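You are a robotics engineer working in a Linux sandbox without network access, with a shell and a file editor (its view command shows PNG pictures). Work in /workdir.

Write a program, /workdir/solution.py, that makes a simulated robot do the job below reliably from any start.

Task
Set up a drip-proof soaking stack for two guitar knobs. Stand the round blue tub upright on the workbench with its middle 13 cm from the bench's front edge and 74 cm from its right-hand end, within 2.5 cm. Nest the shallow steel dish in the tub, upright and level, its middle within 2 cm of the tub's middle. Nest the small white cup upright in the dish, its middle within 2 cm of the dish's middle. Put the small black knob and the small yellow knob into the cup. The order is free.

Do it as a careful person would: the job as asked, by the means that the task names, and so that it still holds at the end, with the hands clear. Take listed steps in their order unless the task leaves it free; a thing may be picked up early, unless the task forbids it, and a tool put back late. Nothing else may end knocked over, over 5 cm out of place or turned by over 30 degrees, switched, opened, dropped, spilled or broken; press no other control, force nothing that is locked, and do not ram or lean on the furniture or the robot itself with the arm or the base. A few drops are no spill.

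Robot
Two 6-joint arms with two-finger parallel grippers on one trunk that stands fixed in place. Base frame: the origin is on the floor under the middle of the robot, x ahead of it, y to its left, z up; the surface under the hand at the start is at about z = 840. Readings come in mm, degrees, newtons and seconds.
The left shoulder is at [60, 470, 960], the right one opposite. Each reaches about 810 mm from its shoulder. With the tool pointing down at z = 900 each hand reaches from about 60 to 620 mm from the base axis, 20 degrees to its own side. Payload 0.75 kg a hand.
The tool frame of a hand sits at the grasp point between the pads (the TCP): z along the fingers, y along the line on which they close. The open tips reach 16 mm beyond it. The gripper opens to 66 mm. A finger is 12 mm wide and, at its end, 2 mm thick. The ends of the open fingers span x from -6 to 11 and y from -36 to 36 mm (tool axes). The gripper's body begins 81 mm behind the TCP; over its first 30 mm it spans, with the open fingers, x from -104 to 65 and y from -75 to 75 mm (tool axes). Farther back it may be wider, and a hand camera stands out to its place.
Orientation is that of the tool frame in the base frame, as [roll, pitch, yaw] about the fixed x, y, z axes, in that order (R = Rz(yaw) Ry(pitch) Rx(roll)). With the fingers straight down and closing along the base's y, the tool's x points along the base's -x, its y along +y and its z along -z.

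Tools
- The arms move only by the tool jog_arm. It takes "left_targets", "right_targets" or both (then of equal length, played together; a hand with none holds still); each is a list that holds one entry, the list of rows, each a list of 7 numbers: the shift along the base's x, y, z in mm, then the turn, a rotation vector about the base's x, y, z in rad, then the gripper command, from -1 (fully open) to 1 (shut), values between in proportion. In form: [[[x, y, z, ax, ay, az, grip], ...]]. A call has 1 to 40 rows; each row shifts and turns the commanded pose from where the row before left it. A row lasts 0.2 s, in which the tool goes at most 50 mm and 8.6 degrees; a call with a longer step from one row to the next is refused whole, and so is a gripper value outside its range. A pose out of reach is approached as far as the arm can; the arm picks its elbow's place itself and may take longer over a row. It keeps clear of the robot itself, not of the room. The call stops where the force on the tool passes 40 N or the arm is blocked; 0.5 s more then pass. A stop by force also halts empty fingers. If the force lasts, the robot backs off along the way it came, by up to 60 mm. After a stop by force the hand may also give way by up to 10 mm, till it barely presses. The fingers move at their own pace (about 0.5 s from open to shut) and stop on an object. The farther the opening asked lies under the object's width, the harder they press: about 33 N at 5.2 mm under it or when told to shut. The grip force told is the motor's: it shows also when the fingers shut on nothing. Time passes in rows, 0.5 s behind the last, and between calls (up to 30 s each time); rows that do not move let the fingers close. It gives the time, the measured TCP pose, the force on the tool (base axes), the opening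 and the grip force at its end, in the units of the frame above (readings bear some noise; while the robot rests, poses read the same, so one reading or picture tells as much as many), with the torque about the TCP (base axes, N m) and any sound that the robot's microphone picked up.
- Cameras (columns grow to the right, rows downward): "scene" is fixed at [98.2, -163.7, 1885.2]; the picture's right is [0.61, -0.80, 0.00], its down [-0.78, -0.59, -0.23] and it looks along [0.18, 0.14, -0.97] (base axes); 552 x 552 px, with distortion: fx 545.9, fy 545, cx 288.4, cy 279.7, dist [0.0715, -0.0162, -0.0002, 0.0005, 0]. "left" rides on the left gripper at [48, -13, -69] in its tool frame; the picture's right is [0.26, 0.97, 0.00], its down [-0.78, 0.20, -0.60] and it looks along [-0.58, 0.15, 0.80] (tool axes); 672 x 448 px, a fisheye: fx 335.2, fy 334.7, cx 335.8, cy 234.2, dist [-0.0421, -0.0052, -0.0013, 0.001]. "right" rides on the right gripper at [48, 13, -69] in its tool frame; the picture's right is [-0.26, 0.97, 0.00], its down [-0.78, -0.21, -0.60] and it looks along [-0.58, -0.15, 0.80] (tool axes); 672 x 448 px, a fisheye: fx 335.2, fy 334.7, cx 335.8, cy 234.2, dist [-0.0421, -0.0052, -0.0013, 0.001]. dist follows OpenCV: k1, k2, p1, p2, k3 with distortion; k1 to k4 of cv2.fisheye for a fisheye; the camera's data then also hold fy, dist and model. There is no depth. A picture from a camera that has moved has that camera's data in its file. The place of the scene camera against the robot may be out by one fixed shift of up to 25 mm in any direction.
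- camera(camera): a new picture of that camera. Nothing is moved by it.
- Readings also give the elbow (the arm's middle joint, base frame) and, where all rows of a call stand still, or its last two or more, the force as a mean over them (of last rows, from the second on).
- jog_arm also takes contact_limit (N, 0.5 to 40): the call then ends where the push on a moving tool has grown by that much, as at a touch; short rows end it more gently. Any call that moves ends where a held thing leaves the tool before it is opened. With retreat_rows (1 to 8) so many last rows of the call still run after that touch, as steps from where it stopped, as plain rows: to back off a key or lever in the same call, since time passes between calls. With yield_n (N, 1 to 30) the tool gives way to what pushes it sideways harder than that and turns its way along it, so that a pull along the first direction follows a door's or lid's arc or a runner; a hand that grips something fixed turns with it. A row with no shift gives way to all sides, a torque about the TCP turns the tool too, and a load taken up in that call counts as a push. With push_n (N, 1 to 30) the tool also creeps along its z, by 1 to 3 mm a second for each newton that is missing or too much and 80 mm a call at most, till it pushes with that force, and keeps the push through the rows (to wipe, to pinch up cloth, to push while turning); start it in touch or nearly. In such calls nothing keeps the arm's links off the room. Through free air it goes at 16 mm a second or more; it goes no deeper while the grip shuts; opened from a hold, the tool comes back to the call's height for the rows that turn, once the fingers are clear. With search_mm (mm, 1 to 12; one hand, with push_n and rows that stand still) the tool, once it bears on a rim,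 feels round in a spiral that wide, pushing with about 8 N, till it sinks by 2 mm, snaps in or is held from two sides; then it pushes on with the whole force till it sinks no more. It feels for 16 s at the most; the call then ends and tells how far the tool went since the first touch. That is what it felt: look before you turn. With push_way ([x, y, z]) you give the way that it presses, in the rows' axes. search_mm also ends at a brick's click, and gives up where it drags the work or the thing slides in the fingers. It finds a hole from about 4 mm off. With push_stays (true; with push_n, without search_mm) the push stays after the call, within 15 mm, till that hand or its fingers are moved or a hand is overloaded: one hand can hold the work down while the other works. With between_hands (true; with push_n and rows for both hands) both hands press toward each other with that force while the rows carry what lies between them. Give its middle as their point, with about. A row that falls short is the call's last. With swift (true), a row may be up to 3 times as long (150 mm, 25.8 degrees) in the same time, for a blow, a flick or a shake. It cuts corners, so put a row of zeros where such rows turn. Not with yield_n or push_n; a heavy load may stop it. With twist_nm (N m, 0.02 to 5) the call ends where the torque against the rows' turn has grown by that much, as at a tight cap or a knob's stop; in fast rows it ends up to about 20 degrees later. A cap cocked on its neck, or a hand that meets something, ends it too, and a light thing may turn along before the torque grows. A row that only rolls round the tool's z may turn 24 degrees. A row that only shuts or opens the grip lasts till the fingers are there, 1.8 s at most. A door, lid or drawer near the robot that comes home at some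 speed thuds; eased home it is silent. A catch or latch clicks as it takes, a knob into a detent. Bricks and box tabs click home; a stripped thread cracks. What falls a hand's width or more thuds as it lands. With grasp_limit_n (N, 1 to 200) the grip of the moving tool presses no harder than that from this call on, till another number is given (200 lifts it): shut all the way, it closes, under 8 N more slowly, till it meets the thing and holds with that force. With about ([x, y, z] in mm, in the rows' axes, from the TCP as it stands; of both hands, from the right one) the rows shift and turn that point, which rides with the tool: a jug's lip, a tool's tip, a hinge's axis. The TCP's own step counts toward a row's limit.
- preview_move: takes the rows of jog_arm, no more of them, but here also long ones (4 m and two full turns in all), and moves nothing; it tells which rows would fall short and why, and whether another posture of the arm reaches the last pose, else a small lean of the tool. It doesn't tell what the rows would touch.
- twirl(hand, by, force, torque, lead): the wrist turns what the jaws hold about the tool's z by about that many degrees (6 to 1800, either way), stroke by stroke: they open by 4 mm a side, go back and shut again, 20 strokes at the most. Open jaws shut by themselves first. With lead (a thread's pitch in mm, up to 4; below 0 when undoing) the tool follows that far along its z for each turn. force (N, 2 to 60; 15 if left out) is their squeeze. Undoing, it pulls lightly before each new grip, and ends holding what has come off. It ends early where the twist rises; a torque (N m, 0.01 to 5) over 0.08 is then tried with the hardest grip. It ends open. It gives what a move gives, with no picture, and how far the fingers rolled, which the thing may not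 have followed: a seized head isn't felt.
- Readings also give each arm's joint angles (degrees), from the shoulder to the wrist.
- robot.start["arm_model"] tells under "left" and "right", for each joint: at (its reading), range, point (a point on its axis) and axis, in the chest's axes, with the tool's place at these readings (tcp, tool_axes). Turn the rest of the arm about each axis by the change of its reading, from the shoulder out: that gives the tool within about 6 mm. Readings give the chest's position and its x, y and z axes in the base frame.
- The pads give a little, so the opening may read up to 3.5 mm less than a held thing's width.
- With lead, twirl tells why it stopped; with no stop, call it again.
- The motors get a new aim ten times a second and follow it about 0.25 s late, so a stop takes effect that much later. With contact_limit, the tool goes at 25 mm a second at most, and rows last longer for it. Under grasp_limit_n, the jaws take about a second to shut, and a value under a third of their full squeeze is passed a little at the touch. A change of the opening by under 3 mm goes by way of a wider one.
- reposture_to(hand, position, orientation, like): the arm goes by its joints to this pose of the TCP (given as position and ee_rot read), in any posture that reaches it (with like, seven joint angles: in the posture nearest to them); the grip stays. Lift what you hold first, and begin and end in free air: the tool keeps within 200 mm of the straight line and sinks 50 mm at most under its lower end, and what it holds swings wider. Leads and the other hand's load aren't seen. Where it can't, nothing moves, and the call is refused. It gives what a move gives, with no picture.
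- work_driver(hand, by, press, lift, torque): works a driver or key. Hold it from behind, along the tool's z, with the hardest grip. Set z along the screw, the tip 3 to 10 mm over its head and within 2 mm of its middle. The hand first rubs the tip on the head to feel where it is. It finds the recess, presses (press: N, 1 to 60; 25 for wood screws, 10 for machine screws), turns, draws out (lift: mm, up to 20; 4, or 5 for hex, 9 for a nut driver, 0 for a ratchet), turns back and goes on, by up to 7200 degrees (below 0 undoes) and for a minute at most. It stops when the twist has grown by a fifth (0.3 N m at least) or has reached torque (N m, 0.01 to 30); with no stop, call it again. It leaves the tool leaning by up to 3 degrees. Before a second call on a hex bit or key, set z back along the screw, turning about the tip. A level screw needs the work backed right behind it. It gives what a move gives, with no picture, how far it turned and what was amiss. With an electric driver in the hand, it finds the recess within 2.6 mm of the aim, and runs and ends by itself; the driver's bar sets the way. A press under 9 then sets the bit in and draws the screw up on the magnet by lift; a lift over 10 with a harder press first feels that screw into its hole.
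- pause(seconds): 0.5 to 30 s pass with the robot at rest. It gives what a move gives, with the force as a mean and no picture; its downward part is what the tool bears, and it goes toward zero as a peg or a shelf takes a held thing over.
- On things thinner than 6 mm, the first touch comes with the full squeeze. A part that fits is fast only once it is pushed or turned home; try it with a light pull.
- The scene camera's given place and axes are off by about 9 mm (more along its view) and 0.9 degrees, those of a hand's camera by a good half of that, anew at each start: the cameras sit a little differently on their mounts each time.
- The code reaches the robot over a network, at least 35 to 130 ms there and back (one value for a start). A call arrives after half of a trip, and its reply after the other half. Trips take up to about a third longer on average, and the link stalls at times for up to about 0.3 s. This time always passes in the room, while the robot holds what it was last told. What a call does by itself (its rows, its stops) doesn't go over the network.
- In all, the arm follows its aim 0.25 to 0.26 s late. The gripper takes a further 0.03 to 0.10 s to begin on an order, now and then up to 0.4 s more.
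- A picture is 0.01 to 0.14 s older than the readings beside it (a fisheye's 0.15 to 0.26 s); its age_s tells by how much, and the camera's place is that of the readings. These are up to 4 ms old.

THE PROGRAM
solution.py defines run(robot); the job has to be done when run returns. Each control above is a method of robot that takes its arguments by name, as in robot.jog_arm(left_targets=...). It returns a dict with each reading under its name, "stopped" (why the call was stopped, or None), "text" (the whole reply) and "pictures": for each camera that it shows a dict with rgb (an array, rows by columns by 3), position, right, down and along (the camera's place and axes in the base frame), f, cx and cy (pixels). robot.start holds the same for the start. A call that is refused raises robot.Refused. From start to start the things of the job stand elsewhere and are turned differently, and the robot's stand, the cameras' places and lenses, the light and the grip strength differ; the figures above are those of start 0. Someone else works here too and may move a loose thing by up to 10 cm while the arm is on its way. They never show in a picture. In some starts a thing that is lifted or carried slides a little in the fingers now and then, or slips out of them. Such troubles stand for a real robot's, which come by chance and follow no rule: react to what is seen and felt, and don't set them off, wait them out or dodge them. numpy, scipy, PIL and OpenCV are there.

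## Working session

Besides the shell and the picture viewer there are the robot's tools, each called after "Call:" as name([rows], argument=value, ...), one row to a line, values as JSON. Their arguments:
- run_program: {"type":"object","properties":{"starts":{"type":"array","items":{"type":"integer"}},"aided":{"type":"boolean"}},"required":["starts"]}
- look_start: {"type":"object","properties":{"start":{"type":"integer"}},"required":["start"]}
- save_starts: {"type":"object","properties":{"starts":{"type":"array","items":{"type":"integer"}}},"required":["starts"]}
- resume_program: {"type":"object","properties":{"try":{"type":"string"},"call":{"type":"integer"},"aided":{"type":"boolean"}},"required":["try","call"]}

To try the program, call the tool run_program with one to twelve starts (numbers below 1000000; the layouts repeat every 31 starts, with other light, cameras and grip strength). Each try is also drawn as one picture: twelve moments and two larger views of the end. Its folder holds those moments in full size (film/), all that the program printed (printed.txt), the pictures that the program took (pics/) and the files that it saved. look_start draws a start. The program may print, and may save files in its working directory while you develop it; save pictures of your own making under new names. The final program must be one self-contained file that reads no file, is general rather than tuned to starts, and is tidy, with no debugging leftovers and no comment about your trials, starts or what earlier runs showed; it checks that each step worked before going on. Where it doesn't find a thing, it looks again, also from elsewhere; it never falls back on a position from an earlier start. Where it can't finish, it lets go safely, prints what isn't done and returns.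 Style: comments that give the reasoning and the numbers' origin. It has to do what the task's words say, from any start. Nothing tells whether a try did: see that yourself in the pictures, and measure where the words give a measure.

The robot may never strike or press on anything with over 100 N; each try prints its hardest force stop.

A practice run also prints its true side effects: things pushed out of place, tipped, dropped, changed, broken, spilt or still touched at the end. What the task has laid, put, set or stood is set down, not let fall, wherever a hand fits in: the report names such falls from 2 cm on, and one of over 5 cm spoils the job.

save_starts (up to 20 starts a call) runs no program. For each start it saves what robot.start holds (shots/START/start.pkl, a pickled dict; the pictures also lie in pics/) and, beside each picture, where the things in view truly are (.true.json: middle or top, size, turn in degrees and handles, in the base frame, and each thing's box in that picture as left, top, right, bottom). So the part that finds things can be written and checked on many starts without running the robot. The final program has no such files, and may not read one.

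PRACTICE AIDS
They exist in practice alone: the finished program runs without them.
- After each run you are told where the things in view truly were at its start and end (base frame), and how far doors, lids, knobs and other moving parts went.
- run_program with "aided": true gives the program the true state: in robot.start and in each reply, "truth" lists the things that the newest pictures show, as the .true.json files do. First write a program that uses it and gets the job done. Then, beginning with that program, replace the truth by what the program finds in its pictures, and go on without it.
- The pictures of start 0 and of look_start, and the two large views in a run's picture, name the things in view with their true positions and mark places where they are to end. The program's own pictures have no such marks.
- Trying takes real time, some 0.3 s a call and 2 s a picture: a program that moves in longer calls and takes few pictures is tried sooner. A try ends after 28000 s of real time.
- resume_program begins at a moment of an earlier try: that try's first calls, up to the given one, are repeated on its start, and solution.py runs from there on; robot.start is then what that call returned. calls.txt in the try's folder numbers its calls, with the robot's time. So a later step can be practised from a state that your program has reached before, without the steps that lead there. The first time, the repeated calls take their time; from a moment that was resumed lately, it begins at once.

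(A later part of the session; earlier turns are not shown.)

Call:
run_program(starts=[0], aided=true)

```text
start 0: the program ran to its end; ended at 30 s after 27 calls; force stops 0; side effects: none; picture: runs/003_start0/film.png
truly, at the start (base frame, mm): plastic tub middle [367.0, 184.0, 875.0], turned 10.0 degrees; workbench front edge top [375.0, -20.0, 840.0], turned -90.0 degrees; steel parts dish middle [400.0, -209.0, 852.0], turned 90.0 degrees; floor tub top [367.0, 184.0, 844.0], turned 10.0 degrees; dosing cup middle [296.0, -217.0, 868.0], turned -165.0 degrees; parts dish top [400.0, -209.0, 844.0], turned 90.0 degrees; spare knob middle [395.0, -342.0, 846.0], turned 71.0 degrees; spare knob middle [360.0, -423.0, 846.0], turned -113.0 degrees; masking tape scrap middle [570.0, 455.0, 841.0]; spare fretboard middle [570.0, -260.0, 843.0], turned -88.0 degrees; cross screwdriver middle [570.0, 300.0, 852.0], turned -86.0 degrees; masking tape scrap middle [645.0, 445.0, 841.0]; fret file middle [638.0, -430.0, 845.0], turned -86.0 degrees; ground wire middle [697.0, 314.0, 886.0], turned to 3.9 degrees (shut 0.0, open 12.0); pliers middle [572.0, -600.0, 848.0], turned -100.0 degrees; wiring jig middle [690.0, 315.0, 860.0], turned -90.0 degrees
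truly, at the end (base frame, mm): plastic tub middle [367.0, 184.0, 875.0], turned 10.0 degrees; workbench front edge top [375.0, -20.0, 840.0], turned -90.0 degrees; steel parts dish middle [400.0, -209.0, 852.0], turned 90.0 degrees; floor tub top [367.0, 184.0, 844.0], turned 10.0 degrees; dosing cup middle [296.0, -217.0, 868.0], turned -165.0 degrees; parts dish top [400.0, -209.0, 844.0], turned 90.0 degrees; spare knob middle [395.0, -342.0, 846.0], turned 71.0 degrees; spare knob middle [360.0, -423.0, 846.0], turned -113.0 degrees; spare fretboard middle [570.0, -260.0, 843.0], turned -88.0 degrees; masking tape scrap middle [570.0, 455.0, 841.0]; cross screwdriver middle [570.0, 300.0, 852.0], turned -86.0 degrees; fret file middle [638.0, -430.0, 845.0], turned -86.0 degrees; masking tape scrap middle [645.0, 445.0, 841.0]; top tool cabinet drawer middle [429.0, -320.0, 627.0], slid to 0.0 (shut 0.0, open 365.0); ground wire middle [697.0, 314.0, 886.0], turned to 3.9 degrees (shut 0.0, open 12.0); pliers middle [572.0, -600.0, 848.0], turned -100.0 degrees
truly, parts that move: ground wire turns from 0 (shut) to 12 (open) degrees: 3.9 at the start, 3.9 to 3.9 on the way, 3.9 at the end; top tool cabinet drawer slides from 0 (shut) to 365 (open) mm: 0 at the start, 0 to 0 on the way, 0 at the end
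 F [0.3, 2.1, -4.6] t 6.8 gap 66.0
jog_arm 1.47 [] None
  err [-1.5 -0.5  0.1] [-0.  -0.  -0.1] F [-4.5, -0.6, -7.1] t 8.0 gap 66.0
jog_arm 1.48 [] None
  err [-0.7 -1.5  3.7] [ 0.4 -0.6  0. ] F [-9.0, -3.2, -7.5] t 9.2 gap 66.0
jog_arm 1.41 [] None
  err [3.9 0.  0. ] [0. 0. 0.] F [4.1, 1.0, 2.8] t 10.4 gap 66.0
jog_arm 1.41 [] None
  err [-1.3 -0.2  0. ] [-0.  -0.   0.1] F [2.0, -0.4, 2.2] t 11.6 gap 66.0
jog_arm 2.0 [] None
  err [-1.9 -1.1  0.3] [ 0.   0.  -0.1] F [-8.3, -7.0, -7.2] t 12.8 gap 66.0
jog_arm 0.98 [] None
  err [ 1.5  2.5 -0.1] [0. 0. 0.] F [-0.1, 0.9, 0.2] t 14.0 gap 66.0
jog_arm 1.42 [] None
  err [-0.9 -0.6 -1.9] [-0.2  0.2 -0. ] F [-4.5, -1.9, -6.4] t 15.2 gap 66.0
jog_arm 1.38 [] None
  err [-0.5 -0.1  0.3] [0. 0. 0.] F [-6.7, -3.9, -8.6] t 16.4 gap 66.0
jog_arm 0.98 [] None
  err [1.1 0.3 4. ] [ 0.2 -0.2  0. ] F [0.8, 2.8, 6.6] t 17.6 gap 66.0
jog_arm 1.9 [] None
  err [ 0.   0.  -0.3] [ 0.  -0.  -0.1] F [1.4, 2.5, 5.1] t 18.7 gap 66.0
jog_arm 1.38 [] None
  err [ 0.  -0.1 -0.2] [0. 0. 0.] F [1.7, 1.8, 3.6] t 19.9 gap 66.0
pause 1.64 [] None
t: 21.5
left_position: [397.2, 470.2, 1130.4]
left_ee_rot: [180.0, -0.5, 179.9]
left_force: [0.3, -0.3, 0.5]
left_mean force: [0.17, 0.33, -0.1]
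left_wrist_torque: [-0.07, 0.06, -0.04]
left_finger_gap: 66.0
left_grasp_force: 0.0
left_joint angles: [0.0, -2.4, 0.0, 79.3, 0.0, 103.6, -0.2]
left_elbow: [109.4, 468.3, 1260.7]
right_position: [300.8, -298.5, 1108.0]
right_ee_rot: [179.1, 0.7, 179.9]
right_force: [0.0, 1.3, 3.4]
right_mean force: [1.06, 1.76, 4.07]
right_wrist_torque: [-0.14, 0.25, -0.03]
right_finger_gap: 66.0
right_grasp_force: 0.0
right_joint angles: [35.3, -12.2, 0.0, 94.1, 0.3, 97.0, 35.3]
right_elbow: [55.5, -474.0, 1265.2]
chest position: [-0.0, -0.1, 960.0]
chest axes: [[1.0, 0.0, 0.0], [0.0, 1.0, 0.0], [0.0, 0.0, 1.0]]
preview_move 0.4 [] None
right hand would fall short: row 1 (row 1: the arm is stretched; short by 192.0 mm and 0.0 degrees; no clear posture reaches the last pose from here)
jog_arm 1.91 [] None
  err [-1.4 -1.2  2.1] [ 0.3 -0.5  0.1] F [1.0, 0.1, 5.1] t 24.2 gap 33.0
camera 2.2 ['right'] None
jog_arm 1.54 [] None
  err [-0.9 -0.9 -2. ] [-0.2  0.2  0.1] F [-5.3, -3.3, -0.1] t 26.1 gap 17.0
camera 1.79 ['right'] None
jog_arm 1.27 [] None
  err [-0.6 -0.6 -1.6] [-0.2  0.2  0.1] F [-7.2, -6.1, -5.2] t 28.0 gap 0.0
camera 1.76 ['right'] None
jog_arm 1.5 [] None
  err [-0.2 -0.3 -0.8] [-0.1  0.1  0.1] F [-6.0, -5.2, -4.5] t 29.9 gap 66.1
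camera 2.13 ['right'] None
```

```bash
cd /workdir; ls runs/003_start0 runs/003_start0/*/; head -60 runs/003_start0/printed.txt | cut -c1-600; head -12 runs/003_start0/calls.txt | cut -c1-200
```

```text
runs/003_start0:
calls.txt
film
film.png
log.pkl
pics
printed.txt
solution.py

runs/003_start0/film/:
00_0s.png
01_6s.png
02_6s.png
03_12s.png
04_12s.png
05_18s.png
06_18s.png
07_24s.png
08_24s.png
09_30s.png
10_30s.png
11_30s.png

runs/003_start0/pics/:
000_left.json
000_left.png
000_right.json
000_right.png
000_scene.json
000_scene.png
002_right.json
002_right.png
025_right.json
025_right.png
027_right.json
027_right.png
029_right.json
029_right.png
032_right.json
032_right.png
jog_arm 1.78 [] None
  err [ 2.   0.4 -3.3] [-0.7  0.6  0.1] F [10.4, 7.8, 6.5] t 1.8 gap 66.0
t: 1.8
left_position: [397.0, 470.8, 1130.3]
left_ee_rot: [-179.9, -0.6, -180.0]
left_force: [6.1, -0.2, 6.1]
left_mean force: [5.99, 0.94, 6.17]
left_wrist_torque: [-0.07, 0.41, 0.0]
left_finger_gap: 66.0
left_grasp_force: 0.0
left_joint angles: [-0.2, -2.4, 0.0, 79.3, 0.1, 103.7, -0.2]
left_elbow: [109.4, 468.3, 1260.7]
right_position: [302.0, -299.6, 1096.7]
right_ee_rot: [-179.3, -0.6, -179.9]
right_force: [10.4, 7.8, 6.5]
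right_mean force: [10.35, 6.81, 6.59]
right_wrist_torque: [-0.25, 0.22, 0.05]
right_finger_gap: 66.0
right_grasp_force: 0.1
right_joint angles: [35.3, -11.1, 0.0, 95.2, -0.1, 96.8, 35.1]
right_elbow: [61.8, -471.4, 1269.8]
right joints allow a turn about the tool's z of: [140.0, -210.0]
chest position: [-0.0, -0.1, 960.0]
chest axes: [[1.0, 0.0, 0.0], [0.0, 1.0, 0.0], [0.0, 0.0, 1.0]]
dict_keys(['stopped', 'text', 't', 'left_position', 'left_ee_rot', 'left_force', 'left_mean force', 'left_wrist_torque', 'left_finger_gap', 'left_grasp_force', 'left_joint angles', 'left_elbow', 'right_position', 'right_ee_rot', 'right_force', 'right_mean force', 'right_wrist_torque', 'right_finger_gap', 'right_grasp_force', 'right_joint angles', 'right_elbow', "right joints allow a turn about the tool's z of", 'chest position', 'chest axes', 'truth', 'pictures'])
camera 1.98 ['right'] None
taken
dict_keys(['stopped', 'text', 'taken', 'truth', 'pictures'])
jog_arm 1.17 [] None
  err [-0.1  0.1  0. ] [-0.2 -0.   0.1] F [10.1, 6.6, 7.2] t 3.2 gap 66.0
jog_arm 0.95 [] None
  err [-0.6 -0.1  0.1] [-0.1 -0.2 -0.3] F [10.8, 6.2, 8.0] t 4.4 gap 66.0
jog_arm 1.5 [] None
  err [-0.8  1.   0.2] [ 0.4 -0.1  0.1] F [3.0, 4.9, -0.1] t 5.6 gap 66.0
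jog_arm 2.05 [] None
  err [-1.  -0.1  0.1] [0.1 0.  0. ] F [0.3, 2.1, -4.6] t 6.8 gap 66.0
jog_arm 1.47 [] None
  err [-1.5 -0.5  0.1] [-0.  -0.  -0.1] F [-4.5, -0.6, -7.1] t 8.0 gap 66.0
jog_arm 1.48 [] None
  err [-0.7 -1.5  3.7] [ 0.4 -0.6  0. ] F [-9.0, -3.2, -7.5] t 9.2 gap 66.0
jog_arm 1.41 [] None
  err [3.9 0.  0. ] [0. 0. 0.] F [4.1, 1.0, 2.8] t 10.4 gap 66.0
jog_arm 1.41 [] None
  err [-1.3 -0.2  0. ] [-0.  -0.   0.1] F [2.0, -0.4, 2.2] t 11.6 gap 66.0
jog_arm 2.0 [] None
  err [-1.9 -1.1  0.3] [ 0.   0.  -0.1] F [-8.3, -7.0, -7.2] t 12.8 gap 66.0
jog_arm 0.98 [] None
  err [ 1.5  2.5 -0.1] [0. 0. 0.] F [-0.1, 0.9, 0.2] t 14.0 gap 66.0
jog_arm 1.42 [] None
  err [-0.9 -0.6 -1.9] [-0.2  0.2 -0. ] F [-4.5, -1.9, -6.4] t 15.2 gap 66.0
jog_arm 1.38 [] None
  err [-0.5 -0.1  0.3] [0. 0. 0.] F [-6.7, -3.9, -8.6] t 16.4 gap 66.0
jog_arm 0.98 [] None
  err [1.1 0.3 4. ] [ 0.2 -0.2  0. ] F [0.8, 2.8, 6.6] t 17.6 gap 66.0
jog_arm 1.9 [] None
  err [ 0.   0.  -0.3] [ 0.  -0.  -0.1] F [1.4, 2.5, 5.1] t 18.7 gap 66.0
jog_arm 1.38 [] None
  err [ 0.  -0.1 -0.2] [0. 0. 0.] F [1.7, 1.8, 3.6] t 19.9 gap 66.0
pause 1.64 [] None
t: 21.5
1 1.8 s jog_arm
2 1.9 s camera
3 3.2 s jog_arm
4 4.4 s jog_arm
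5 5.6 s jog_arm
6 6.8 s jog_arm
7 8.0 s jog_arm
8 9.2 s jog_arm
9 10.4 s jog_arm
10 11.6 s jog_arm
11 12.8 s jog_arm
12 14.0 s jog_arm
```

```bash
cd /workdir; cat > dev/tile.py <<'E'
import sys,numpy as np,cv2,os
out=sys.argv[1]; n=int(sys.argv[2]); sc=float(sys.argv[3])
ims=[]
for f in sys.argv[4:]:
    im=cv2.imread(f); im=cv2.resize(im,None,fx=sc,fy=sc,interpolation=cv2.INTER_AREA if sc<1 else cv2.INTER_CUBIC)
    cv2.putText(im,os.path.basename(f)[:-4],(5,18),0,0.6,(0,255,0),2); ims.append(im)
while len(ims)%n: ims.append(np.zeros_like(ims[0]))
H=max(i.shape[0] for i in ims);W=max(i.shape[1] for i in ims)
ims=[np.pad(i,((0,H-i.shape[0]),(0,W-i.shape[1]),(0,0))) for i in ims]
cv2.imwrite(out,np.vstack([np.hstack(ims[k:k+n]) for k in range(0,len(ims),n)]))
E
python3 dev/tile.py dev/m1.png 2 1 runs/003_start0/pics/0{25,27,29,32}_right.png
```

```text
(no output)
```

View /workdir/dev/m1.png

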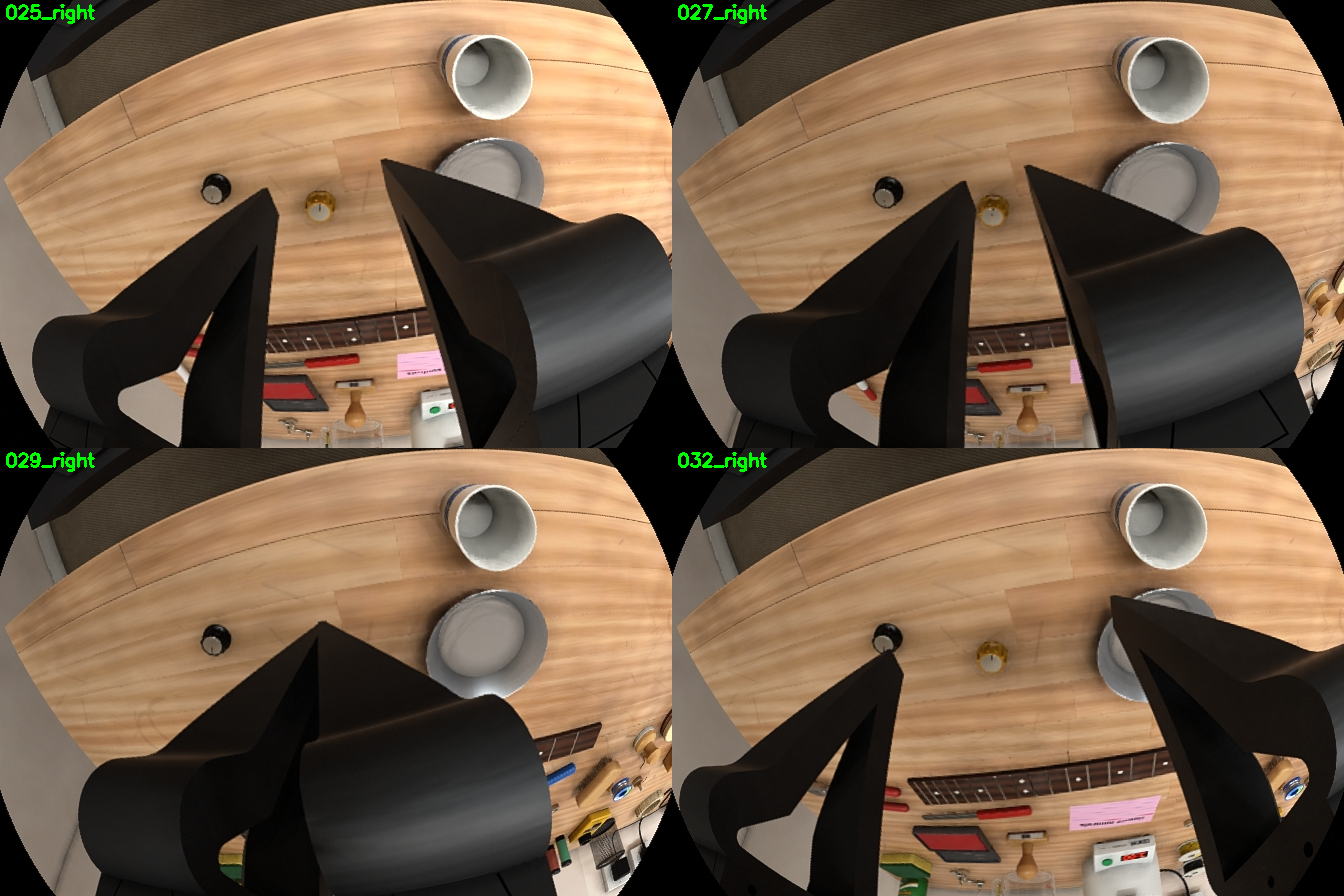

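```bash
cd /workdir; cat > dev/explib.py <<'E'
import numpy as np, pickle, time
from scipy.spatial.transform import Rotation as Ro
DOWN=np.diag([-1.,1,-1])
def rot(ax,deg): return Ro.from_euler(ax,deg,degrees=True).as_matrix()
class X:
    def __init__(s,robot):
        s.robot=robot; s.log=[('start',{},robot.start)]; s.r=robot.start
        s.cmd={h:s.pose(h) for h in('left','right')}; s.g={'left':-1,'right':-1}
    def call(s,name,**k):
        r=getattr(s.robot,name)(**k); s.log.append((name,k,r))
        if 'right_position' in r: s.r=r
        return r
    def pose(s,h):
        r=s.r; return np.array(r[h+'_position']),Ro.from_euler('xyz',r[h+'_ee_rot'],degrees=True).as_matrix()
    def move(s,h,p,R,g=None,step=35,rest=2,quiet=False,**kw):
        if g is not None: s.g[h]=g
        g=s.g[h]
        p0,R0=s.cmd[h]; p=np.array(p,float)
        d=p-p0; w=Ro.from_matrix(R@R0.T).as_rotvec()
        n=int(max(1,np.ceil(np.linalg.norm(d)/step),np.ceil(np.linalg.norm(w)/0.12)))
        rows=[[float(v) for v in list(d/n)+list(w/n)+[g]]]*n+[[0,0,0,0,0,0,g]]*rest
        r=s.call('jog_arm',**{h+'_targets':[rows]},**kw)
        s.cmd[h]=(p,R)
        p1,R1=s.pose(h)
        if not quiet: print(len(s.log)-1,h,p,'err',(p1-p).round(1),np.degrees(Ro.from_matrix(R1@R.T).as_rotvec()).round(1),'F',r.get(h+'_mean force'),'gap',r[h+'_finger_gap'],r['stopped'] or '')
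        return r
    def save(s): pickle.dump(s.log,open('log.pkl','wb'))
E
cat > dev/exp2.py <<'E'
def run(robot):
    x=X(robot)
    x.move('left',[330,400,1130],DOWN)
    x.move('right',[330,-400,1130],DOWN)
    x.call('camera',camera='scene')
    P=[([330,-400,1100],0,0,0),([330,-550,1100],0,0,0),([330,-700,1080],-30,0,0),([400,-600,1000],0,0,0),([300,-450,1000],0,0,0),
       ([420,-400,1000],0,0,0),([420,-400,930],0,0,0),([380,-380,900],0,0,0),([380,-380,900],40,0,0),([380,-380,900],-40,0,0),([380,-380,900],0,0,0),
       ([300,-330,980],30,0,0),([300,-230,980],30,0,0),([300,-230,980],80,0,0),([400,-230,980],80,0,0),([400,-230,980],30,0,0),([400,-230,980],30,20,0),([400,-230,980],30,-20,0),
       ([400,-230,980],30,0,20),([400,-230,980],30,0,-20),([400,-130,980],45,0,0),([375,-20,980],55,0,0),([375,-20,900],55,0,0),([375,-20,900],0,0,0),([375,-20,900],90,0,0),([375,-20,1060],55,0,0),
       ([300,-100,1100],55,0,0),([330,-400,1100],0,0,0)]
    for i,(p,yaw,rx,ry) in enumerate(P):
        x.move('right',p,rot('z',yaw)@rot('x',rx)@rot('y',ry)@DOWN,g=[1,1,0.3,-1][i%4])
        x.call('camera',camera='right')
    P=[([330,400,1100],0,0,0),([330,300,1100],-30,0,0),([330,300,1000],-30,0,0),([400,200,1000],-30,0,0),([300,200,1000],0,0,0),([300,200,1000],-70,0,0),([375,100,1000],-50,0,0),([375,0,1000],-50,0,0),([375,-20,950],0,0,0),([375,-20,1050],-50,0,0),([330,400,1100],0,0,0)]
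    for i,(p,yaw,rx,ry) in enumerate(P):
        x.move('left',p,rot('z',yaw)@rot('x',rx)@rot('y',ry)@DOWN,g=[1,1,0.3,-1][i%4])
        x.call('camera',camera='left')
    x.save()
E
cat dev/explib.py dev/exp2.py > solution.py
```

```text
(no output)
```

Call:
run_program(starts=[0,2,9], aided=true)

```text
start 0: the program ran to its end; ended at 88 s after 81 calls; force stops 0; side effects: none; picture: runs/004_start0/film.png
truly, at the start (base frame, mm): plastic tub middle [367.0, 184.0, 875.0], turned 10.0 degrees; workbench front edge top [375.0, -20.0, 840.0], turned -90.0 degrees; steel parts dish middle [400.0, -209.0, 852.0], turned 90.0 degrees; floor tub top [367.0, 184.0, 844.0], turned 10.0 degrees; dosing cup middle [296.0, -217.0, 868.0], turned -165.0 degrees; parts dish top [400.0, -209.0, 844.0], turned 90.0 degrees; spare knob middle [395.0, -342.0, 846.0], turned 71.0 degrees; spare knob middle [360.0, -423.0, 846.0], turned -113.0 degrees; masking tape scrap middle [570.0, 455.0, 841.0]; spare fretboard middle [570.0, -260.0, 843.0], turned -88.0 degrees; cross screwdriver middle [570.0, 300.0, 852.0], turned -86.0 degrees; masking tape scrap middle [645.0, 445.0, 841.0]; fret file middle [638.0, -430.0, 845.0], turned -86.0 degrees; ground wire middle [697.0, 314.0, 886.0], turned to 3.9 degrees (shut 0.0, open 12.0); pliers middle [572.0, -600.0, 848.0], turned -100.0 degrees; wiring jig middle [690.0, 315.0, 860.0], turned -90.0 degrees
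truly, at the end (base frame, mm): plastic tub middle [367.0, 184.0, 875.0], turned 10.0 degrees; workbench front edge top [375.0, -20.0, 840.0], turned -90.0 degrees; steel parts dish middle [400.0, -209.0, 852.0], turned 90.0 degrees; floor tub top [367.0, 184.0, 844.0], turned 10.0 degrees; dosing cup middle [296.0, -217.0, 868.0], turned -165.0 degrees; parts dish top [400.0, -209.0, 844.0], turned 90.0 degrees; spare knob middle [395.0, -342.0, 846.0], turned 71.0 degrees; spare knob middle [360.0, -423.0, 846.0], turned -113.0 degrees; masking tape scrap middle [570.0, 455.0, 841.0]; cross screwdriver middle [570.0, 300.0, 852.0], turned -86.0 degrees; wire clipping middle [619.0, 324.0, 841.0], turned -115.0 degrees; spare fretboard middle [570.0, -260.0, 843.0], turned -88.0 degrees; masking tape scrap middle [645.0, 445.0, 841.0]; wire clipping middle [624.0, 271.0, 841.0], turned 70.0 degrees; pliers middle [572.0, -600.0, 848.0], turned -100.0 degrees; fret file middle [638.0, -430.0, 845.0], turned -86.0 degrees
truly, parts that move: ground wire turns from 0 (shut) to 12 (open) degrees: 3.9 at the start, 3.9 to 3.9 on the way, 3.9 at the end; top tool cabinet drawer slides from 0 (shut) to 365 (open) mm: 0 at the start, 0 to 0 on the way, 0 at the end; second tool cabinet drawer slides from 0 (shut) to 365 (open) mm: 0 at the start, 0 to 0 on the way, 0 at the end
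980.] err [-3.8 -1.9  1. ] [ 0.3  0.6 -0.5] F [-4.05, -4.16, 0.27] gap 0.0 
32 right [ 400. -230.  980.] err [-4.3 -1.  -0.5] [0.5 0.9 0. ] F [-10.02, -6.46, -2.99] gap 23.1 
34 right [ 400. -230.  980.] err [-2.1 -1.5 -0.5] [0.2 0.2 0.2] F [1.11, 0.38, 2.33] gap 66.0 
36 right [ 400. -230.  980.] err [-1.3 -0.3  2. ] [ 0.1 -0.6 -0.4] F [2.05, 1.97, 3.35] gap 0.0 
38 right [ 400. -230.  980.] err [-3.  -2.4  0.6] [ 0.5 -0.2  0.3] F [-9.99, -10.85, -3.62] gap 0.0 
40 right [ 400. -230.  980.] err [-3.6 -1.1  0.5] [ 0.5 -0.4 -0.2] F [-14.42, -8.87, -4.39] gap 22.7 
42 right [ 400. -230.  980.] err [-1.1 -1.5 -8.5] [-0.5  1.1  0. ] F [12.22, 7.48, -0.07] gap 66.1 
44 right [ 400. -130.  980.] err [-2.6 -2.2 -0.8] [ 0.3  0.3 -0.4] F [-10.6, -10.88, -3.57] gap 0.0 
46 right [375. -20. 980.] err [-1.7 -1.8 -2. ] [ 0.1  0.2 -0.3] F [-13.91, -19.41, -6.29] gap 0.0 
48 right [375. -20. 900.] err [-3.5 -1.8 -5.8] [-0.3  0.7  0.1] F [6.32, 9.56, 2.96] gap 23.2 
50 right [375. -20. 900.] err [-2.3 -4.  -7.1] [-1.  0. -0.] F [-6.88, -10.53, -1.99] gap 66.1 
52 right [375. -20. 900.] err [-3.6 -2.2 -5.8] [-0.4  0.8 -0.1] F [-9.3, -12.67, -2.32] gap 0.3 
54 right [ 375.  -20. 1060.] err [ -2.1  -2.1 -42.6] [-0.   0.6  8.8] F None gap 0.3 
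56 right [ 300. -100. 1100.] err [  0.8  -0.2 -50.5] [-0.8  1.2  8.4] F [9.15, 12.33, 3.54] gap 22.8 
58 right [ 330. -400. 1100.] err [  0.8  -0.8 -40.1] [0.1 0.3 8.5] F [11.65, 3.78, 3.59] gap 66.3 
60 left [ 330.  400. 1100.] err [ 0.4 -0.3 -1. ] [ 0.5  0.5 -0.1] F [12.68, -2.01, 8.19] gap 0.0 
62 left [ 330.  300. 1100.] err [-3.4  3.3  0.7] [-0.  -0.1  0.5] F [-9.84, 6.8, -8.71] gap 0.0 
64 left [ 330.  300. 1000.] err [-1.5  0.7  5.6] [-0.2 -0.5  0.1] F [1.63, -0.08, 6.07] gap 23.0 
66 left [ 400.  200. 1000.] err [-3.1  2.8 -1.1] [ 0.  -0.1  0.2] F [-11.82, 10.2, -6.31] gap 66.0 
68 left [ 300.  200. 1000.] err [-0.8  0.  -5.7] [ 1.5  0.5 -0. ] F [11.11, -11.48, 3.48] gap 0.0 
70 left [ 300.  200. 1000.] err [-1.2 -0.5 -5.8] [0.6 0.9 0. ] F [8.55, -10.91, 2.54] gap 0.0 
72 left [ 375.  100. 1000.] err [-2.   3.3 -1.5] [-0.1 -0.2  0.1] F [-11.57, 14.85, -6.64] gap 23.0 
74 left [ 375.    0. 1000.] err [-1.  10.3 -3.4] [ 0.1 -0.1 -0.1] F None gap 66.1 
76 left [375. -20. 950.] err [-1.7 12.2 -2.3] [ 1.  -0.  -0.2] F [-10.06, 16.25, -1.91] gap 0.0 
78 left [ 375.  -20. 1050.] err [ -2.5  12.9 -91.5] [ 0.5 -0.5 44.3] F None gap 0.0 
80 left [ 330.  400. 1100.] err [ -0.9   9.8 -89.6] [ 1.1 -0.2 43.8] F [12.71, -4.14, 2.49] gap 23.0

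start 2: the program ran to its end; ended at 88 s after 81 calls; force stops 0; side effects: none; picture: runs/004_start2/film.png
truly, at the start (base frame, mm): plastic tub middle [362.0, 387.0, 875.0], turned -84.0 degrees; workbench front edge top [375.0, 30.0, 840.0], turned -90.0 degrees; steel parts dish middle [443.0, -177.0, 852.0], turned -123.0 degrees; floor tub top [362.0, 387.0, 844.0], turned -84.0 degrees; dosing cup middle [279.0, -256.0, 868.0], turned 79.0 degrees; parts dish top [443.0, -177.0, 844.0], turned -123.0 degrees; spare knob middle [416.0, -302.0, 846.0], turned 157.0 degrees; spare knob middle [310.0, -362.0, 846.0], turned -157.0 degrees; spare fretboard middle [570.0, -210.0, 843.0], turned -88.0 degrees; felt polishing pad middle [610.0, 150.0, 863.0], turned -90.0 degrees; polish tin middle [590.0, 230.0, 850.0], turned -90.0 degrees
truly, at the end (base frame, mm): plastic tub middle [362.0, 387.0, 875.0], turned -84.0 degrees; workbench front edge top [375.0, 30.0, 840.0], turned -90.0 degrees; steel parts dish middle [443.0, -177.0, 852.0], turned -123.0 degrees; floor tub top [362.0, 387.0, 844.0], turned -84.0 degrees; dosing cup middle [279.0, -256.0, 868.0], turned 79.0 degrees; parts dish top [443.0, -177.0, 844.0], turned -123.0 degrees; spare knob middle [416.0, -302.0, 846.0], turned 157.0 degrees; spare knob middle [310.0, -362.0, 846.0], turned -157.0 degrees; cross screwdriver middle [570.0, 350.0, 852.0], turned -86.0 degrees; masking tape scrap middle [570.0, 505.0, 841.0]; pliers middle [572.0, -550.0, 848.0], turned -100.0 degrees; wire clipping middle [624.0, 321.0, 841.0], turned 70.0 degrees; polish tin middle [590.0, 230.0, 850.0], turned -90.0 degrees; spare fretboard middle [570.0, -210.0, 843.0],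 turned -88.0 degrees; fret file middle [638.0, -380.0, 845.0], turned -86.0 degrees; ground wire middle [697.0, 364.0, 886.0], turned to 3.9 degrees (shut 0.0, open 12.0)
truly, parts that move: cleaner start button slides from 0 (shut) to 2 (open) mm: -0 at the start, -0 to -0 on the way, -0 at the end; ground wire turns from 0 (shut) to 12 (open) degrees: 3.9 at the start, 3.9 to 3.9 on the way, 3.9 at the end
0.] err [-2.9 -3.8  3.2] [ 0.4  1.1 -0.2] F [-9.18, -7.52, -3.9] gap 0.0 
32 right [ 400. -230.  980.] err [-4.  -2.4  2.3] [ 0.2  1.3 -0.3] F [-12.3, -8.24, -4.13] gap 23.1 
34 right [ 400. -230.  980.] err [-1.5 -1.8  0.3] [0.5 0.7 0.2] F [7.08, 4.32, 5.05] gap 66.0 
36 right [ 400. -230.  980.] err [-1.2 -1.4  4.2] [ 0.5 -0.1 -0.2] F [2.81, 2.0, 4.12] gap 0.0 
38 right [ 400. -230.  980.] err [-2.4 -3.1  2.1] [0.8 0.5 0.4] F [-10.72, -10.73, -3.98] gap 0.0 
40 right [ 400. -230.  980.] err [-3.2 -2.3  1.9] [ 0.4  0.2 -0.5] F [-15.89, -10.53, -4.94] gap 23.1 
42 right [ 400. -230.  980.] err [-1.2 -2.  -8.2] [-0.2  1.6  0.1] F [13.23, 8.81, 0.92] gap 65.7 
44 right [ 400. -130.  980.] err [-1.8 -3.5  0.9] [ 0.4  0.8 -0.2] F [-12.41, -12.51, -4.26] gap 0.0 
46 right [375. -20. 980.] err [-0.4 -4.3 -0.6] [ 0.3  0.9 -0.3] F [-15.88, -22.5, -7.64] gap 0.0 
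48 right [375. -20. 900.] err [ 0.4 -3.9  1.1] [ 0.5  0.7 -0.4] F [4.88, 5.18, 5.34] gap 23.0 
50 right [375. -20. 900.] err [-1.5 -4.4 -3.2] [-0.3  0.1  0.4] F [-10.3, -15.84, -2.31] gap 65.6 
52 right [375. -20. 900.] err [-2.7 -2.8 -0.5] [-0.1  1.2 -0.2] F [-15.26, -21.77, -2.82] gap 0.0 
54 right [ 375.  -20. 1060.] err [ -2.4  -1.3 -42.5] [0.4 0.7 9.7] F None gap 0.0 
56 right [ 300. -100. 1100.] err [  1.8  -0.3 -54.6] [-1.   2.1  9.2] F [12.63, 17.84, 6.57] gap 23.2 
58 right [ 330. -400. 1100.] err [  2.   -0.4 -43.1] [0.6 0.9 9.6] F [13.43, 4.23, 4.07] gap 65.8 
60 left [ 330.  400. 1100.] err [2.3 1.4 3.3] [-0.7  0.9  0. ] F [12.89, -3.43, 8.82] gap 0.0 
62 left [ 330.  300. 1100.] err [-2.5  4.7  5.3] [-0.7  0.8  0.1] F [-10.63, 7.15, -9.32] gap 0.0 
64 left [ 330.  300. 1000.] err [-0.8  2.7  9.9] [-1.2 -0.1  0.3] F [1.97, -0.6, 6.75] gap 23.0 
66 left [ 400.  200. 1000.] err [-2.1  5.   2.7] [-0.6  0.8 -0.2] F [-12.6, 11.17, -6.69] gap 66.1 
68 left [ 300.  200. 1000.] err [ 0.6  1.7 -1.8] [ 0.4  0.8 -0.1] F [11.79, -12.03, 3.86] gap 0.0 
70 left [ 300.  200. 1000.] err [-2.3  3.2 -1. ] [ 0.3  2.  -0.1] F [-2.7, 1.86, -5.95] gap 0.0 
72 left [ 375.  100. 1000.] err [-0.4  5.7  1.7] [-0.7  1.1  0.1] F [-12.98, 16.05, -7.18] gap 22.9 
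74 left [ 375.    0. 1000.] err [ 0.2 14.   0.8] [-0.3  1.1 -0.1] F None gap 65.9 
76 left [375. -20. 950.] err [ -0.1  14.1 -10.7] [ 0.4  0.8 -0. ] F [14.62, -20.8, 5.29] gap 0.4 
78 left [ 375.  -20. 1050.] err [ -0.7  14.  -83.1] [-0.4  0.2 42.6] F None gap 0.4 
80 left [ 330.  400. 1100.] err [  0.   11.3 -81.2] [-0.2 -0.3 42.3] F [13.11, -3.87, 2.7] gap 22.9

start 9: the program ran to its end; ended at 92 s after 81 calls; force stops 0; side effects: none; picture: runs/004_start9/film.png
truly, at the start (base frame, mm): plastic tub middle [362.0, 134.0, 875.0], turned 8.0 degrees; workbench front edge top [325.0, -70.0, 840.0], turned -90.0 degrees; steel parts dish middle [399.0, -281.0, 852.0], turned 178.0 degrees; floor tub top [362.0, 134.0, 844.0], turned 8.0 degrees; dosing cup middle [280.0, -286.0, 868.0], turned -12.0 degrees; parts dish top [399.0, -281.0, 844.0], turned 178.0 degrees; spare knob middle [222.0, -277.0, 846.0], turned 56.0 degrees; spare knob middle [347.0, -362.0, 846.0], turned -126.0 degrees; masking tape scrap middle [520.0, 405.0, 841.0]; spare fretboard middle [520.0, -310.0, 843.0], turned -88.0 degrees; masking tape scrap middle [595.0, 395.0, 841.0]; fret file middle [588.0, -480.0, 845.0], turned -86.0 degrees; cross screwdriver middle [520.0, 250.0, 852.0], turned -86.0 degrees; pliers middle [522.0, -650.0, 848.0], turned -100.0 degrees; rubber stamp middle [670.0, -420.0, 879.0], turned -90.0 degrees; job card middle [635.0, -290.0, 840.0]
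truly, at the end (base frame, mm): plastic tub middle [362.0, 134.0, 875.0], turned 8.0 degrees; workbench front edge top [325.0, -70.0, 840.0], turned -90.0 degrees; steel parts dish middle [399.0, -281.0, 852.0], turned 178.0 degrees; floor tub top [362.0, 134.0, 844.0], turned 8.0 degrees; dosing cup middle [280.0, -286.0, 868.0], turned -12.0 degrees; parts dish top [399.0, -281.0, 844.0], turned 178.0 degrees; spare knob middle [222.0, -277.0, 846.0], turned 56.0 degrees; spare knob middle [347.0, -362.0, 846.0], turned -126.0 degrees; masking tape scrap middle [520.0, 405.0, 841.0]; cross screwdriver middle [520.0, 250.0, 852.0], turned -86.0 degrees; spare fretboard middle [520.0, -310.0, 843.0], turned -88.0 degrees; wire clipping middle [574.0, 320.0, 841.0], turned -70.0 degrees; masking tape scrap middle [595.0, 395.0, 841.0]; wire clipping middle [569.0, 274.0, 841.0], turned -115.0 degrees; fret file middle [588.0, -480.0, 845.0], turned -86.0 degrees; wire clipping middle [574.0, 221.0, 841.0], turned 70.0 degrees
truly, parts that move: top tool cabinet drawer slides from 0 (shut) to 365 (open) mm: 0 at the start, 0 to 0 on the way, 0 at the end; cleaner start button slides from 0 (shut) to 2 (open) mm: -0 at the start, -0 to -0 on the way, -0 at the end; ground wire turns from 0 (shut) to 12 (open) degrees: 3.9 at the start, 3.9 to 3.9 on the way, 3.9 at the end
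.  980.] err [-2.5 -2.5 -0.2] [ 0.4  0.6 -0.3] F [-9.3, -7.88, -4.54] gap 0.0 
32 right [ 400. -230.  980.] err [-4.6 -1.8 -1.5] [ 0.4  0.9 -0.1] F [-13.68, -9.1, -5.12] gap 23.0 
34 right [ 400. -230.  980.] err [-2.9 -2.6 -0.6] [-0.2  0.3  0. ] F [-12.94, -9.24, -4.73] gap 65.8 
36 right [ 400. -230.  980.] err [0.5 0.1 3. ] [ 0.2 -0.9 -0.3] F [2.2, 1.72, 5.69] gap 0.1 
38 right [ 400. -230.  980.] err [-2.6 -2.   0.2] [0.5 0.1 0.4] F [-12.02, -12.15, -4.95] gap 0.1 
40 right [ 400. -230.  980.] err [-2.5 -0.6 -0.4] [ 0.  -0.2  0.1] F [-17.45, -11.7, -6.11] gap 23.1 
42 right [ 400. -230.  980.] err [-0.2  0.3 -8.7] [-0.6  1.4  0.1] F [13.66, 9.41, 1.8] gap 66.0 
44 right [ 400. -130.  980.] err [-1.9 -1.9 -1.3] [ 0.1  0.2 -0.2] F [-13.73, -13.92, -5.51] gap 0.0 
46 right [375. -20. 980.] err [ 1.4 -1.9 -3.3] [ 0.2  0.2 -0.4] F [-18.05, -25.44, -8.63] gap 0.0 
48 right [375. -20. 900.] err [-0.5 -2.1 -3.1] [-0.   0.1 -0.2] F [7.27, 9.28, 4.88] gap 23.0 
50 right [375. -20. 900.] err [-1.4 -2.8 -4.5] [-0.7 -0.2  0.2] F [-5.57, -8.69, 0.12] gap 65.8 
52 right [375. -20. 900.] err [-2.  -1.9 -3.7] [-0.1  0.5 -0.2] F [0.14, 0.78, 2.39] gap 0.0 
54 right [ 375.  -20. 1060.] err [ -1.9  -2.7 -37.7] [0.2 0.1 7.9] F None gap 0.0 
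56 right [ 300. -100. 1100.] err [  0.8   0.2 -48.5] [-0.9  1.2  7.9] F [12.76, 19.02, 7.82] gap 23.1 
58 right [ 330. -400. 1100.] err [  1.9   0.3 -37.2] [-0.   0.3  7.8] F [13.71, 4.14, 6.46] gap 65.9 
60 left [ 330.  400. 1100.] err [ 2.8 -2.1 -1.3] [ 0.3  0.5 -0.1] F [12.26, -4.61, 7.89] gap 0.0 
62 left [ 330.  300. 1100.] err [-3.2  1.2 -0.4] [0.  0.1 0.3] F [-10.17, 6.56, -8.3] gap 0.0 
64 left [ 330.  300. 1000.] err [-1.6 -0.1  4.5] [-0.5 -0.7 -0.2] F [0.94, -1.11, 6.23] gap 22.7 
66 left [ 400.  200. 1000.] err [-1.9  3.6 -0.5] [ 0.1  0.1 -0.2] F [-11.86, 10.1, -5.92] gap 66.3 
68 left [ 300.  200. 1000.] err [ 2.7  0.4 -6.4] [ 1.5  0.5 -0.2] F [11.35, -11.21, 3.65] gap 0.0 
70 left [ 300.  200. 1000.] err [ 0.2 -0.9 -6.4] [0.5 0.9 0.2] F [10.23, -12.92, 3.35] gap 0.0 
72 left [ 375.  100. 1000.] err [-1.7  2.1 -2.2] [-0.1 -0.2  0.1] F [-12.07, 15.19, -6.51] gap 22.9 
74 left [ 375.    0. 1000.] err [ 1.1 11.9 -3.7] [ 0.1 -0.1  0.1] F None gap 65.9 
76 left [375. -20. 950.] err [ 0.6 12.4 -3. ] [ 0.6 -0.4  0. ] F [3.12, -3.37, 4.71] gap 0.0 
78 left [ 375.  -20. 1050.] err [ -0.6  13.8 -91.4] [ 0.5 -0.6 44.1] F None gap 0.0 
80 left [ 330.  400. 1100.] err [  0.1  11.7 -88.3] [ 1.1  0.2 43.6] F [12.75, -3.71, 2.42] gap 22.9
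```

```bash
cd /workdir; ls runs/004_start0/pics/*.png | tr '\n' ' ' | sed 's#runs/004_start0/pics/##g'; python3 - <<'E'
import pickle
log=pickle.load(open('/workdir/runs/004_start0/log.pkl','rb'))
print(log[54][2]['text'])
E
f=(runs/004_start0/pics/0*_right.png); python3 dev/tile.py dev/m1.png 3 0.8 ${f[3]} ${f[7]} ${f[8]} ${f[9]} ${f[13]} ${f[16]} ${f[22]} ${f[23]} ${f[27]}
```

```text
000_left.png 000_right.png 000_scene.png 003_scene.png 005_right.png 007_right.png 010_right.png 012_right.png 014_right.png 017_right.png 019_right.png 021_right.png 024_right.png 026_right.png 029_right.png 031_right.png 033_right.png 036_right.png 038_right.png 040_right.png 043_right.png 045_right.png 047_right.png 050_right.png 052_right.png 054_right.png 057_right.png 059_right.png 062_right.png 064_right.png 066_right.png 069_right.png 071_left.png 073_left.png 076_left.png 078_left.png 080_left.png 083_left.png 085_left.png 087_left.png 090_left.png 092_left.png 094_left.png t: 59.1
left_position: [329.4, 400.3, 1130.0]
left_ee_rot: [179.9, -0.2, 179.9]
left_force: [2.5, 0.0, 0.1]
left_wrist_torque: [-0.04, 0.0, -0.03]
left_finger_gap: 66.0
left_grasp_force: 0.0
left_joint angles: [14.5, -13.9, 0.0, 91.6, -0.1, 102.6, 14.4]
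left_elbow: [45.6, 472.1, 1264.2]
right_position: [372.9, -22.1, 1017.4]
right_ee_rot: [179.5, -0.3, -116.2]
right_force: [-8.0, -12.3, -3.1]
right_wrist_torque: [0.22, -0.09, 0.06]
right_finger_gap: 0.3
right_grasp_force: 25.8
right_joint angles: [54.9, 50.8, 0.0, 17.0, 0.5, 112.6, -8.8]
right_elbow: [212.6, -249.8, 1101.9]
right hand out of reach, approached as far as the arm can: row 5 (row 5: the arm is stretched; short by 12.0 mm and 2.0 degrees)
right joints allow a turn about the tool's z of: [180.0, -160.0]
chest position: [-0.0, -0.1, 960.0]
chest axes: [[1.0, 0.0, 0.0], [0.0, 1.0, 0.0], [0.0, 0.0, 1.0]]
```

View /workdir/dev/m1.png

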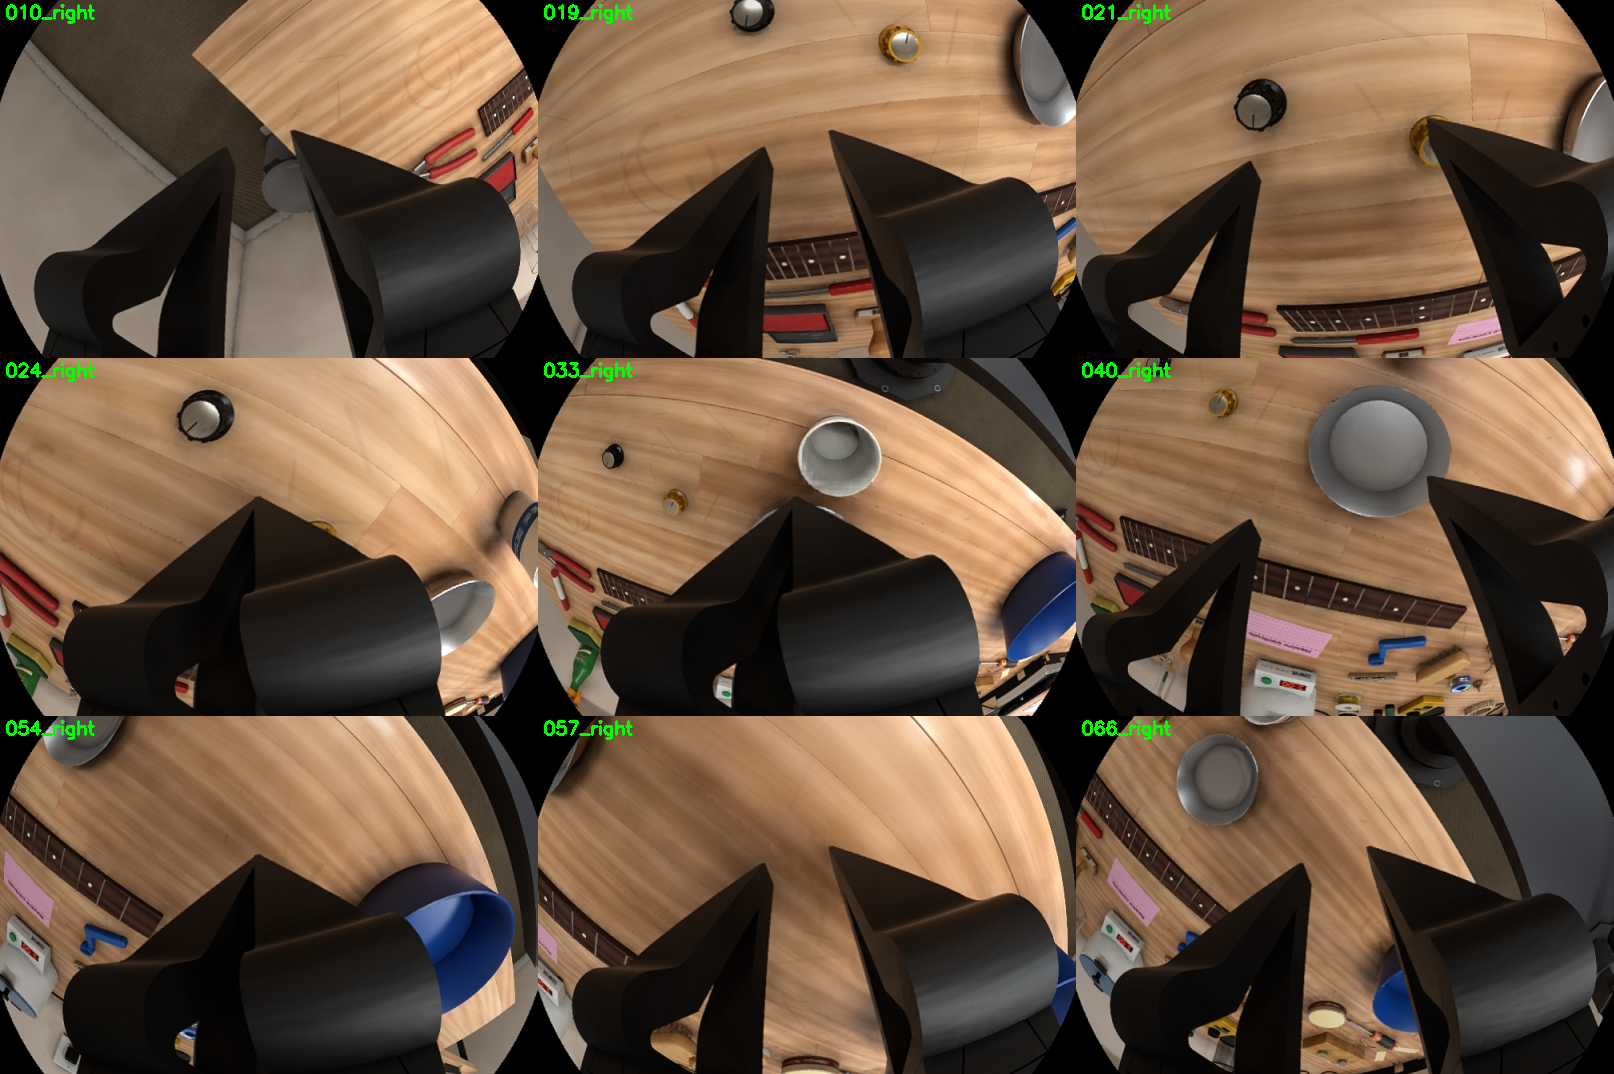

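```bash
cd /workdir; cat > dev/geom.py <<'E'
import numpy as np, cv2, pickle
from scipy.spatial.transform import Rotation as Ro
np.set_printoptions(precision=2,suppress=True,linewidth=200)
def expm(w): return cv2.Rodrigues(np.asarray(w,float))[0]
def logm(R): return Ro.from_matrix(R).as_rotvec()
class Cam:
    def __init__(s,pic):
        s.rgb=pic['rgb']; s.p=np.array(pic['position'],float)
        M=np.array([pic['right'],pic['down'],pic['along']],float).T
        U,_,V=np.linalg.svd(M); s.R=U@V
        s.f=np.array([pic['f'],pic.get('fy',pic['f'])]); s.c=np.array([pic['cx'],pic['cy']]); s.k=np.array(pic['dist']); s.fish=pic['model']=='fisheye'
    def pix(s,Q):
        if s.fish:
            r=np.hypot(Q[...,0],Q[...,1])+1e-12; t=np.arctan2(r,Q[...,2]); t2=t*t; k=s.k
            d=t*(1+t2*(k[0]+t2*(k[1]+t2*(k[2]+t2*k[3]))))
            return Q[...,:2]*(d/r)[...,None]*s.f+s.c
        x=Q[...,0]/Q[...,2]; y=Q[...,1]/Q[...,2]; r2=np.minimum(x*x+y*y,1.2); k=s.k
        a=1+r2*(k[0]+r2*(k[1]+r2*k[4]))
        return np.stack([x*a+2*k[2]*x*y+k[3]*(r2+2*x*x),y*a+k[2]*(r2+2*y*y)+2*k[3]*x*y],-1)*s.f+s.c
    def project(s,P): return s.pix((np.asarray(P,float)-s.p)@s.R)
    def ray(s,uv):
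        m=(np.asarray(uv,float)-s.c)/s.f; k=s.k
        if s.fish:
            d=np.linalg.norm(m,axis=-1)+1e-12; t=d.copy()
            for _ in range(12):
                t2=t*t; t=d/(1+t2*(k[0]+t2*(k[1]+t2*(k[2]+t2*k[3]))))
            return np.concatenate([m*(np.sin(t)/d)[...,None],np.cos(t)[...,None]],-1)
        x=m.copy()
        for _ in range(12):
            Q=np.concatenate([x,np.ones_like(x[...,:1])],-1)
            x=x+(m-(s.pix(Q)-s.c)/s.f)
        Q=np.concatenate([x,np.ones_like(x[...,:1])],-1)
        return Q/np.linalg.norm(Q,axis=-1,keepdims=True)
    def hit(s,uv,z):
        d=s.ray(uv)@s.R.T
        return s.p+d*((z-s.p[2])/d[...,2])[...,None]
    def top(s,z,x0,x1,y0,y1,res=1.,img=None):
        # rows: x downward from x1 ; cols: y leftwards from y1
        X,Y=np.meshgrid(np.arange(x1,x0,-res),np.arange(y1,y0,-res),indexing='ij')
        uv=s.project(np.stack([X,Y,np.full_like(X,z)],-1)).astype(np.float32)
        return cv2.remap(s.rgb if img is None else img,uv[...,0],uv[...,1],cv2.INTER_LINEAR)
def load(run):
    log=pickle.load(open(run+'/log.pkl','rb')); out=[]; rd=None
    for i,(n,k,r) in enumerate(log):
        if 'right_position' in r: rd=r
        for name,p in r.get('pictures',{}).items():
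            c=Cam(p); c.name=name; c.rd=rd; c.i=i; c.truth=r.get('truth'); out.append(c)
    return log,out
def toolpose(rd,h): return np.array(rd[h+'_position']),Ro.from_euler('xyz',rd[h+'_ee_rot'],degrees=True).as_matrix()
E
cat > dev/t1.py <<'E'
from geom import *
log,cs=load('../runs/004_start0')
print(cs[5].truth if isinstance(cs[5].truth,dict) else cs[5].truth[:3])
ims=[]
for j in (4,5,8,11,16,25):
    c=cs[j]; im=c.top(840,180,700,-830,170,1.25)[:,:,::-1].copy()
    for x,y in[(395,-342),(360,-423),(400,-209),(296,-217),(245,-760)]:
        cv2.drawMarker(im,(int((170-y)/1.25),int((700-x)/1.25)),(0,255,0),0,12)
    ims.append(im)
cv2.imwrite('m1.png',np.vstack([np.hstack(ims[k:k+2]) for k in (0,2,4)]))
E
cd dev; python3 t1.py | cut -c1-900
```

```text
[{'name': 'plastic tub', 'centre': [367.0, 184.0, 875.0], 'size': [200.0, 195.0, 71.0], 'yaw': 10.0, 'tilt': 0, 'foot_top_z': [840.0, 911.0]}, {'name': 'workbench front edge', 'top': [375.0, -20.0, 840.0], 'size': [1400.0, 240.0], 'yaw': -90.0}, {'name': 'steel parts dish', 'centre': [400.0, -209.0, 852.0], 'size': [104.0, 101.0, 23.0], 'yaw': 90.0, 'tilt': 0, 'foot_top_z': [840.0, 863.0]}]
```

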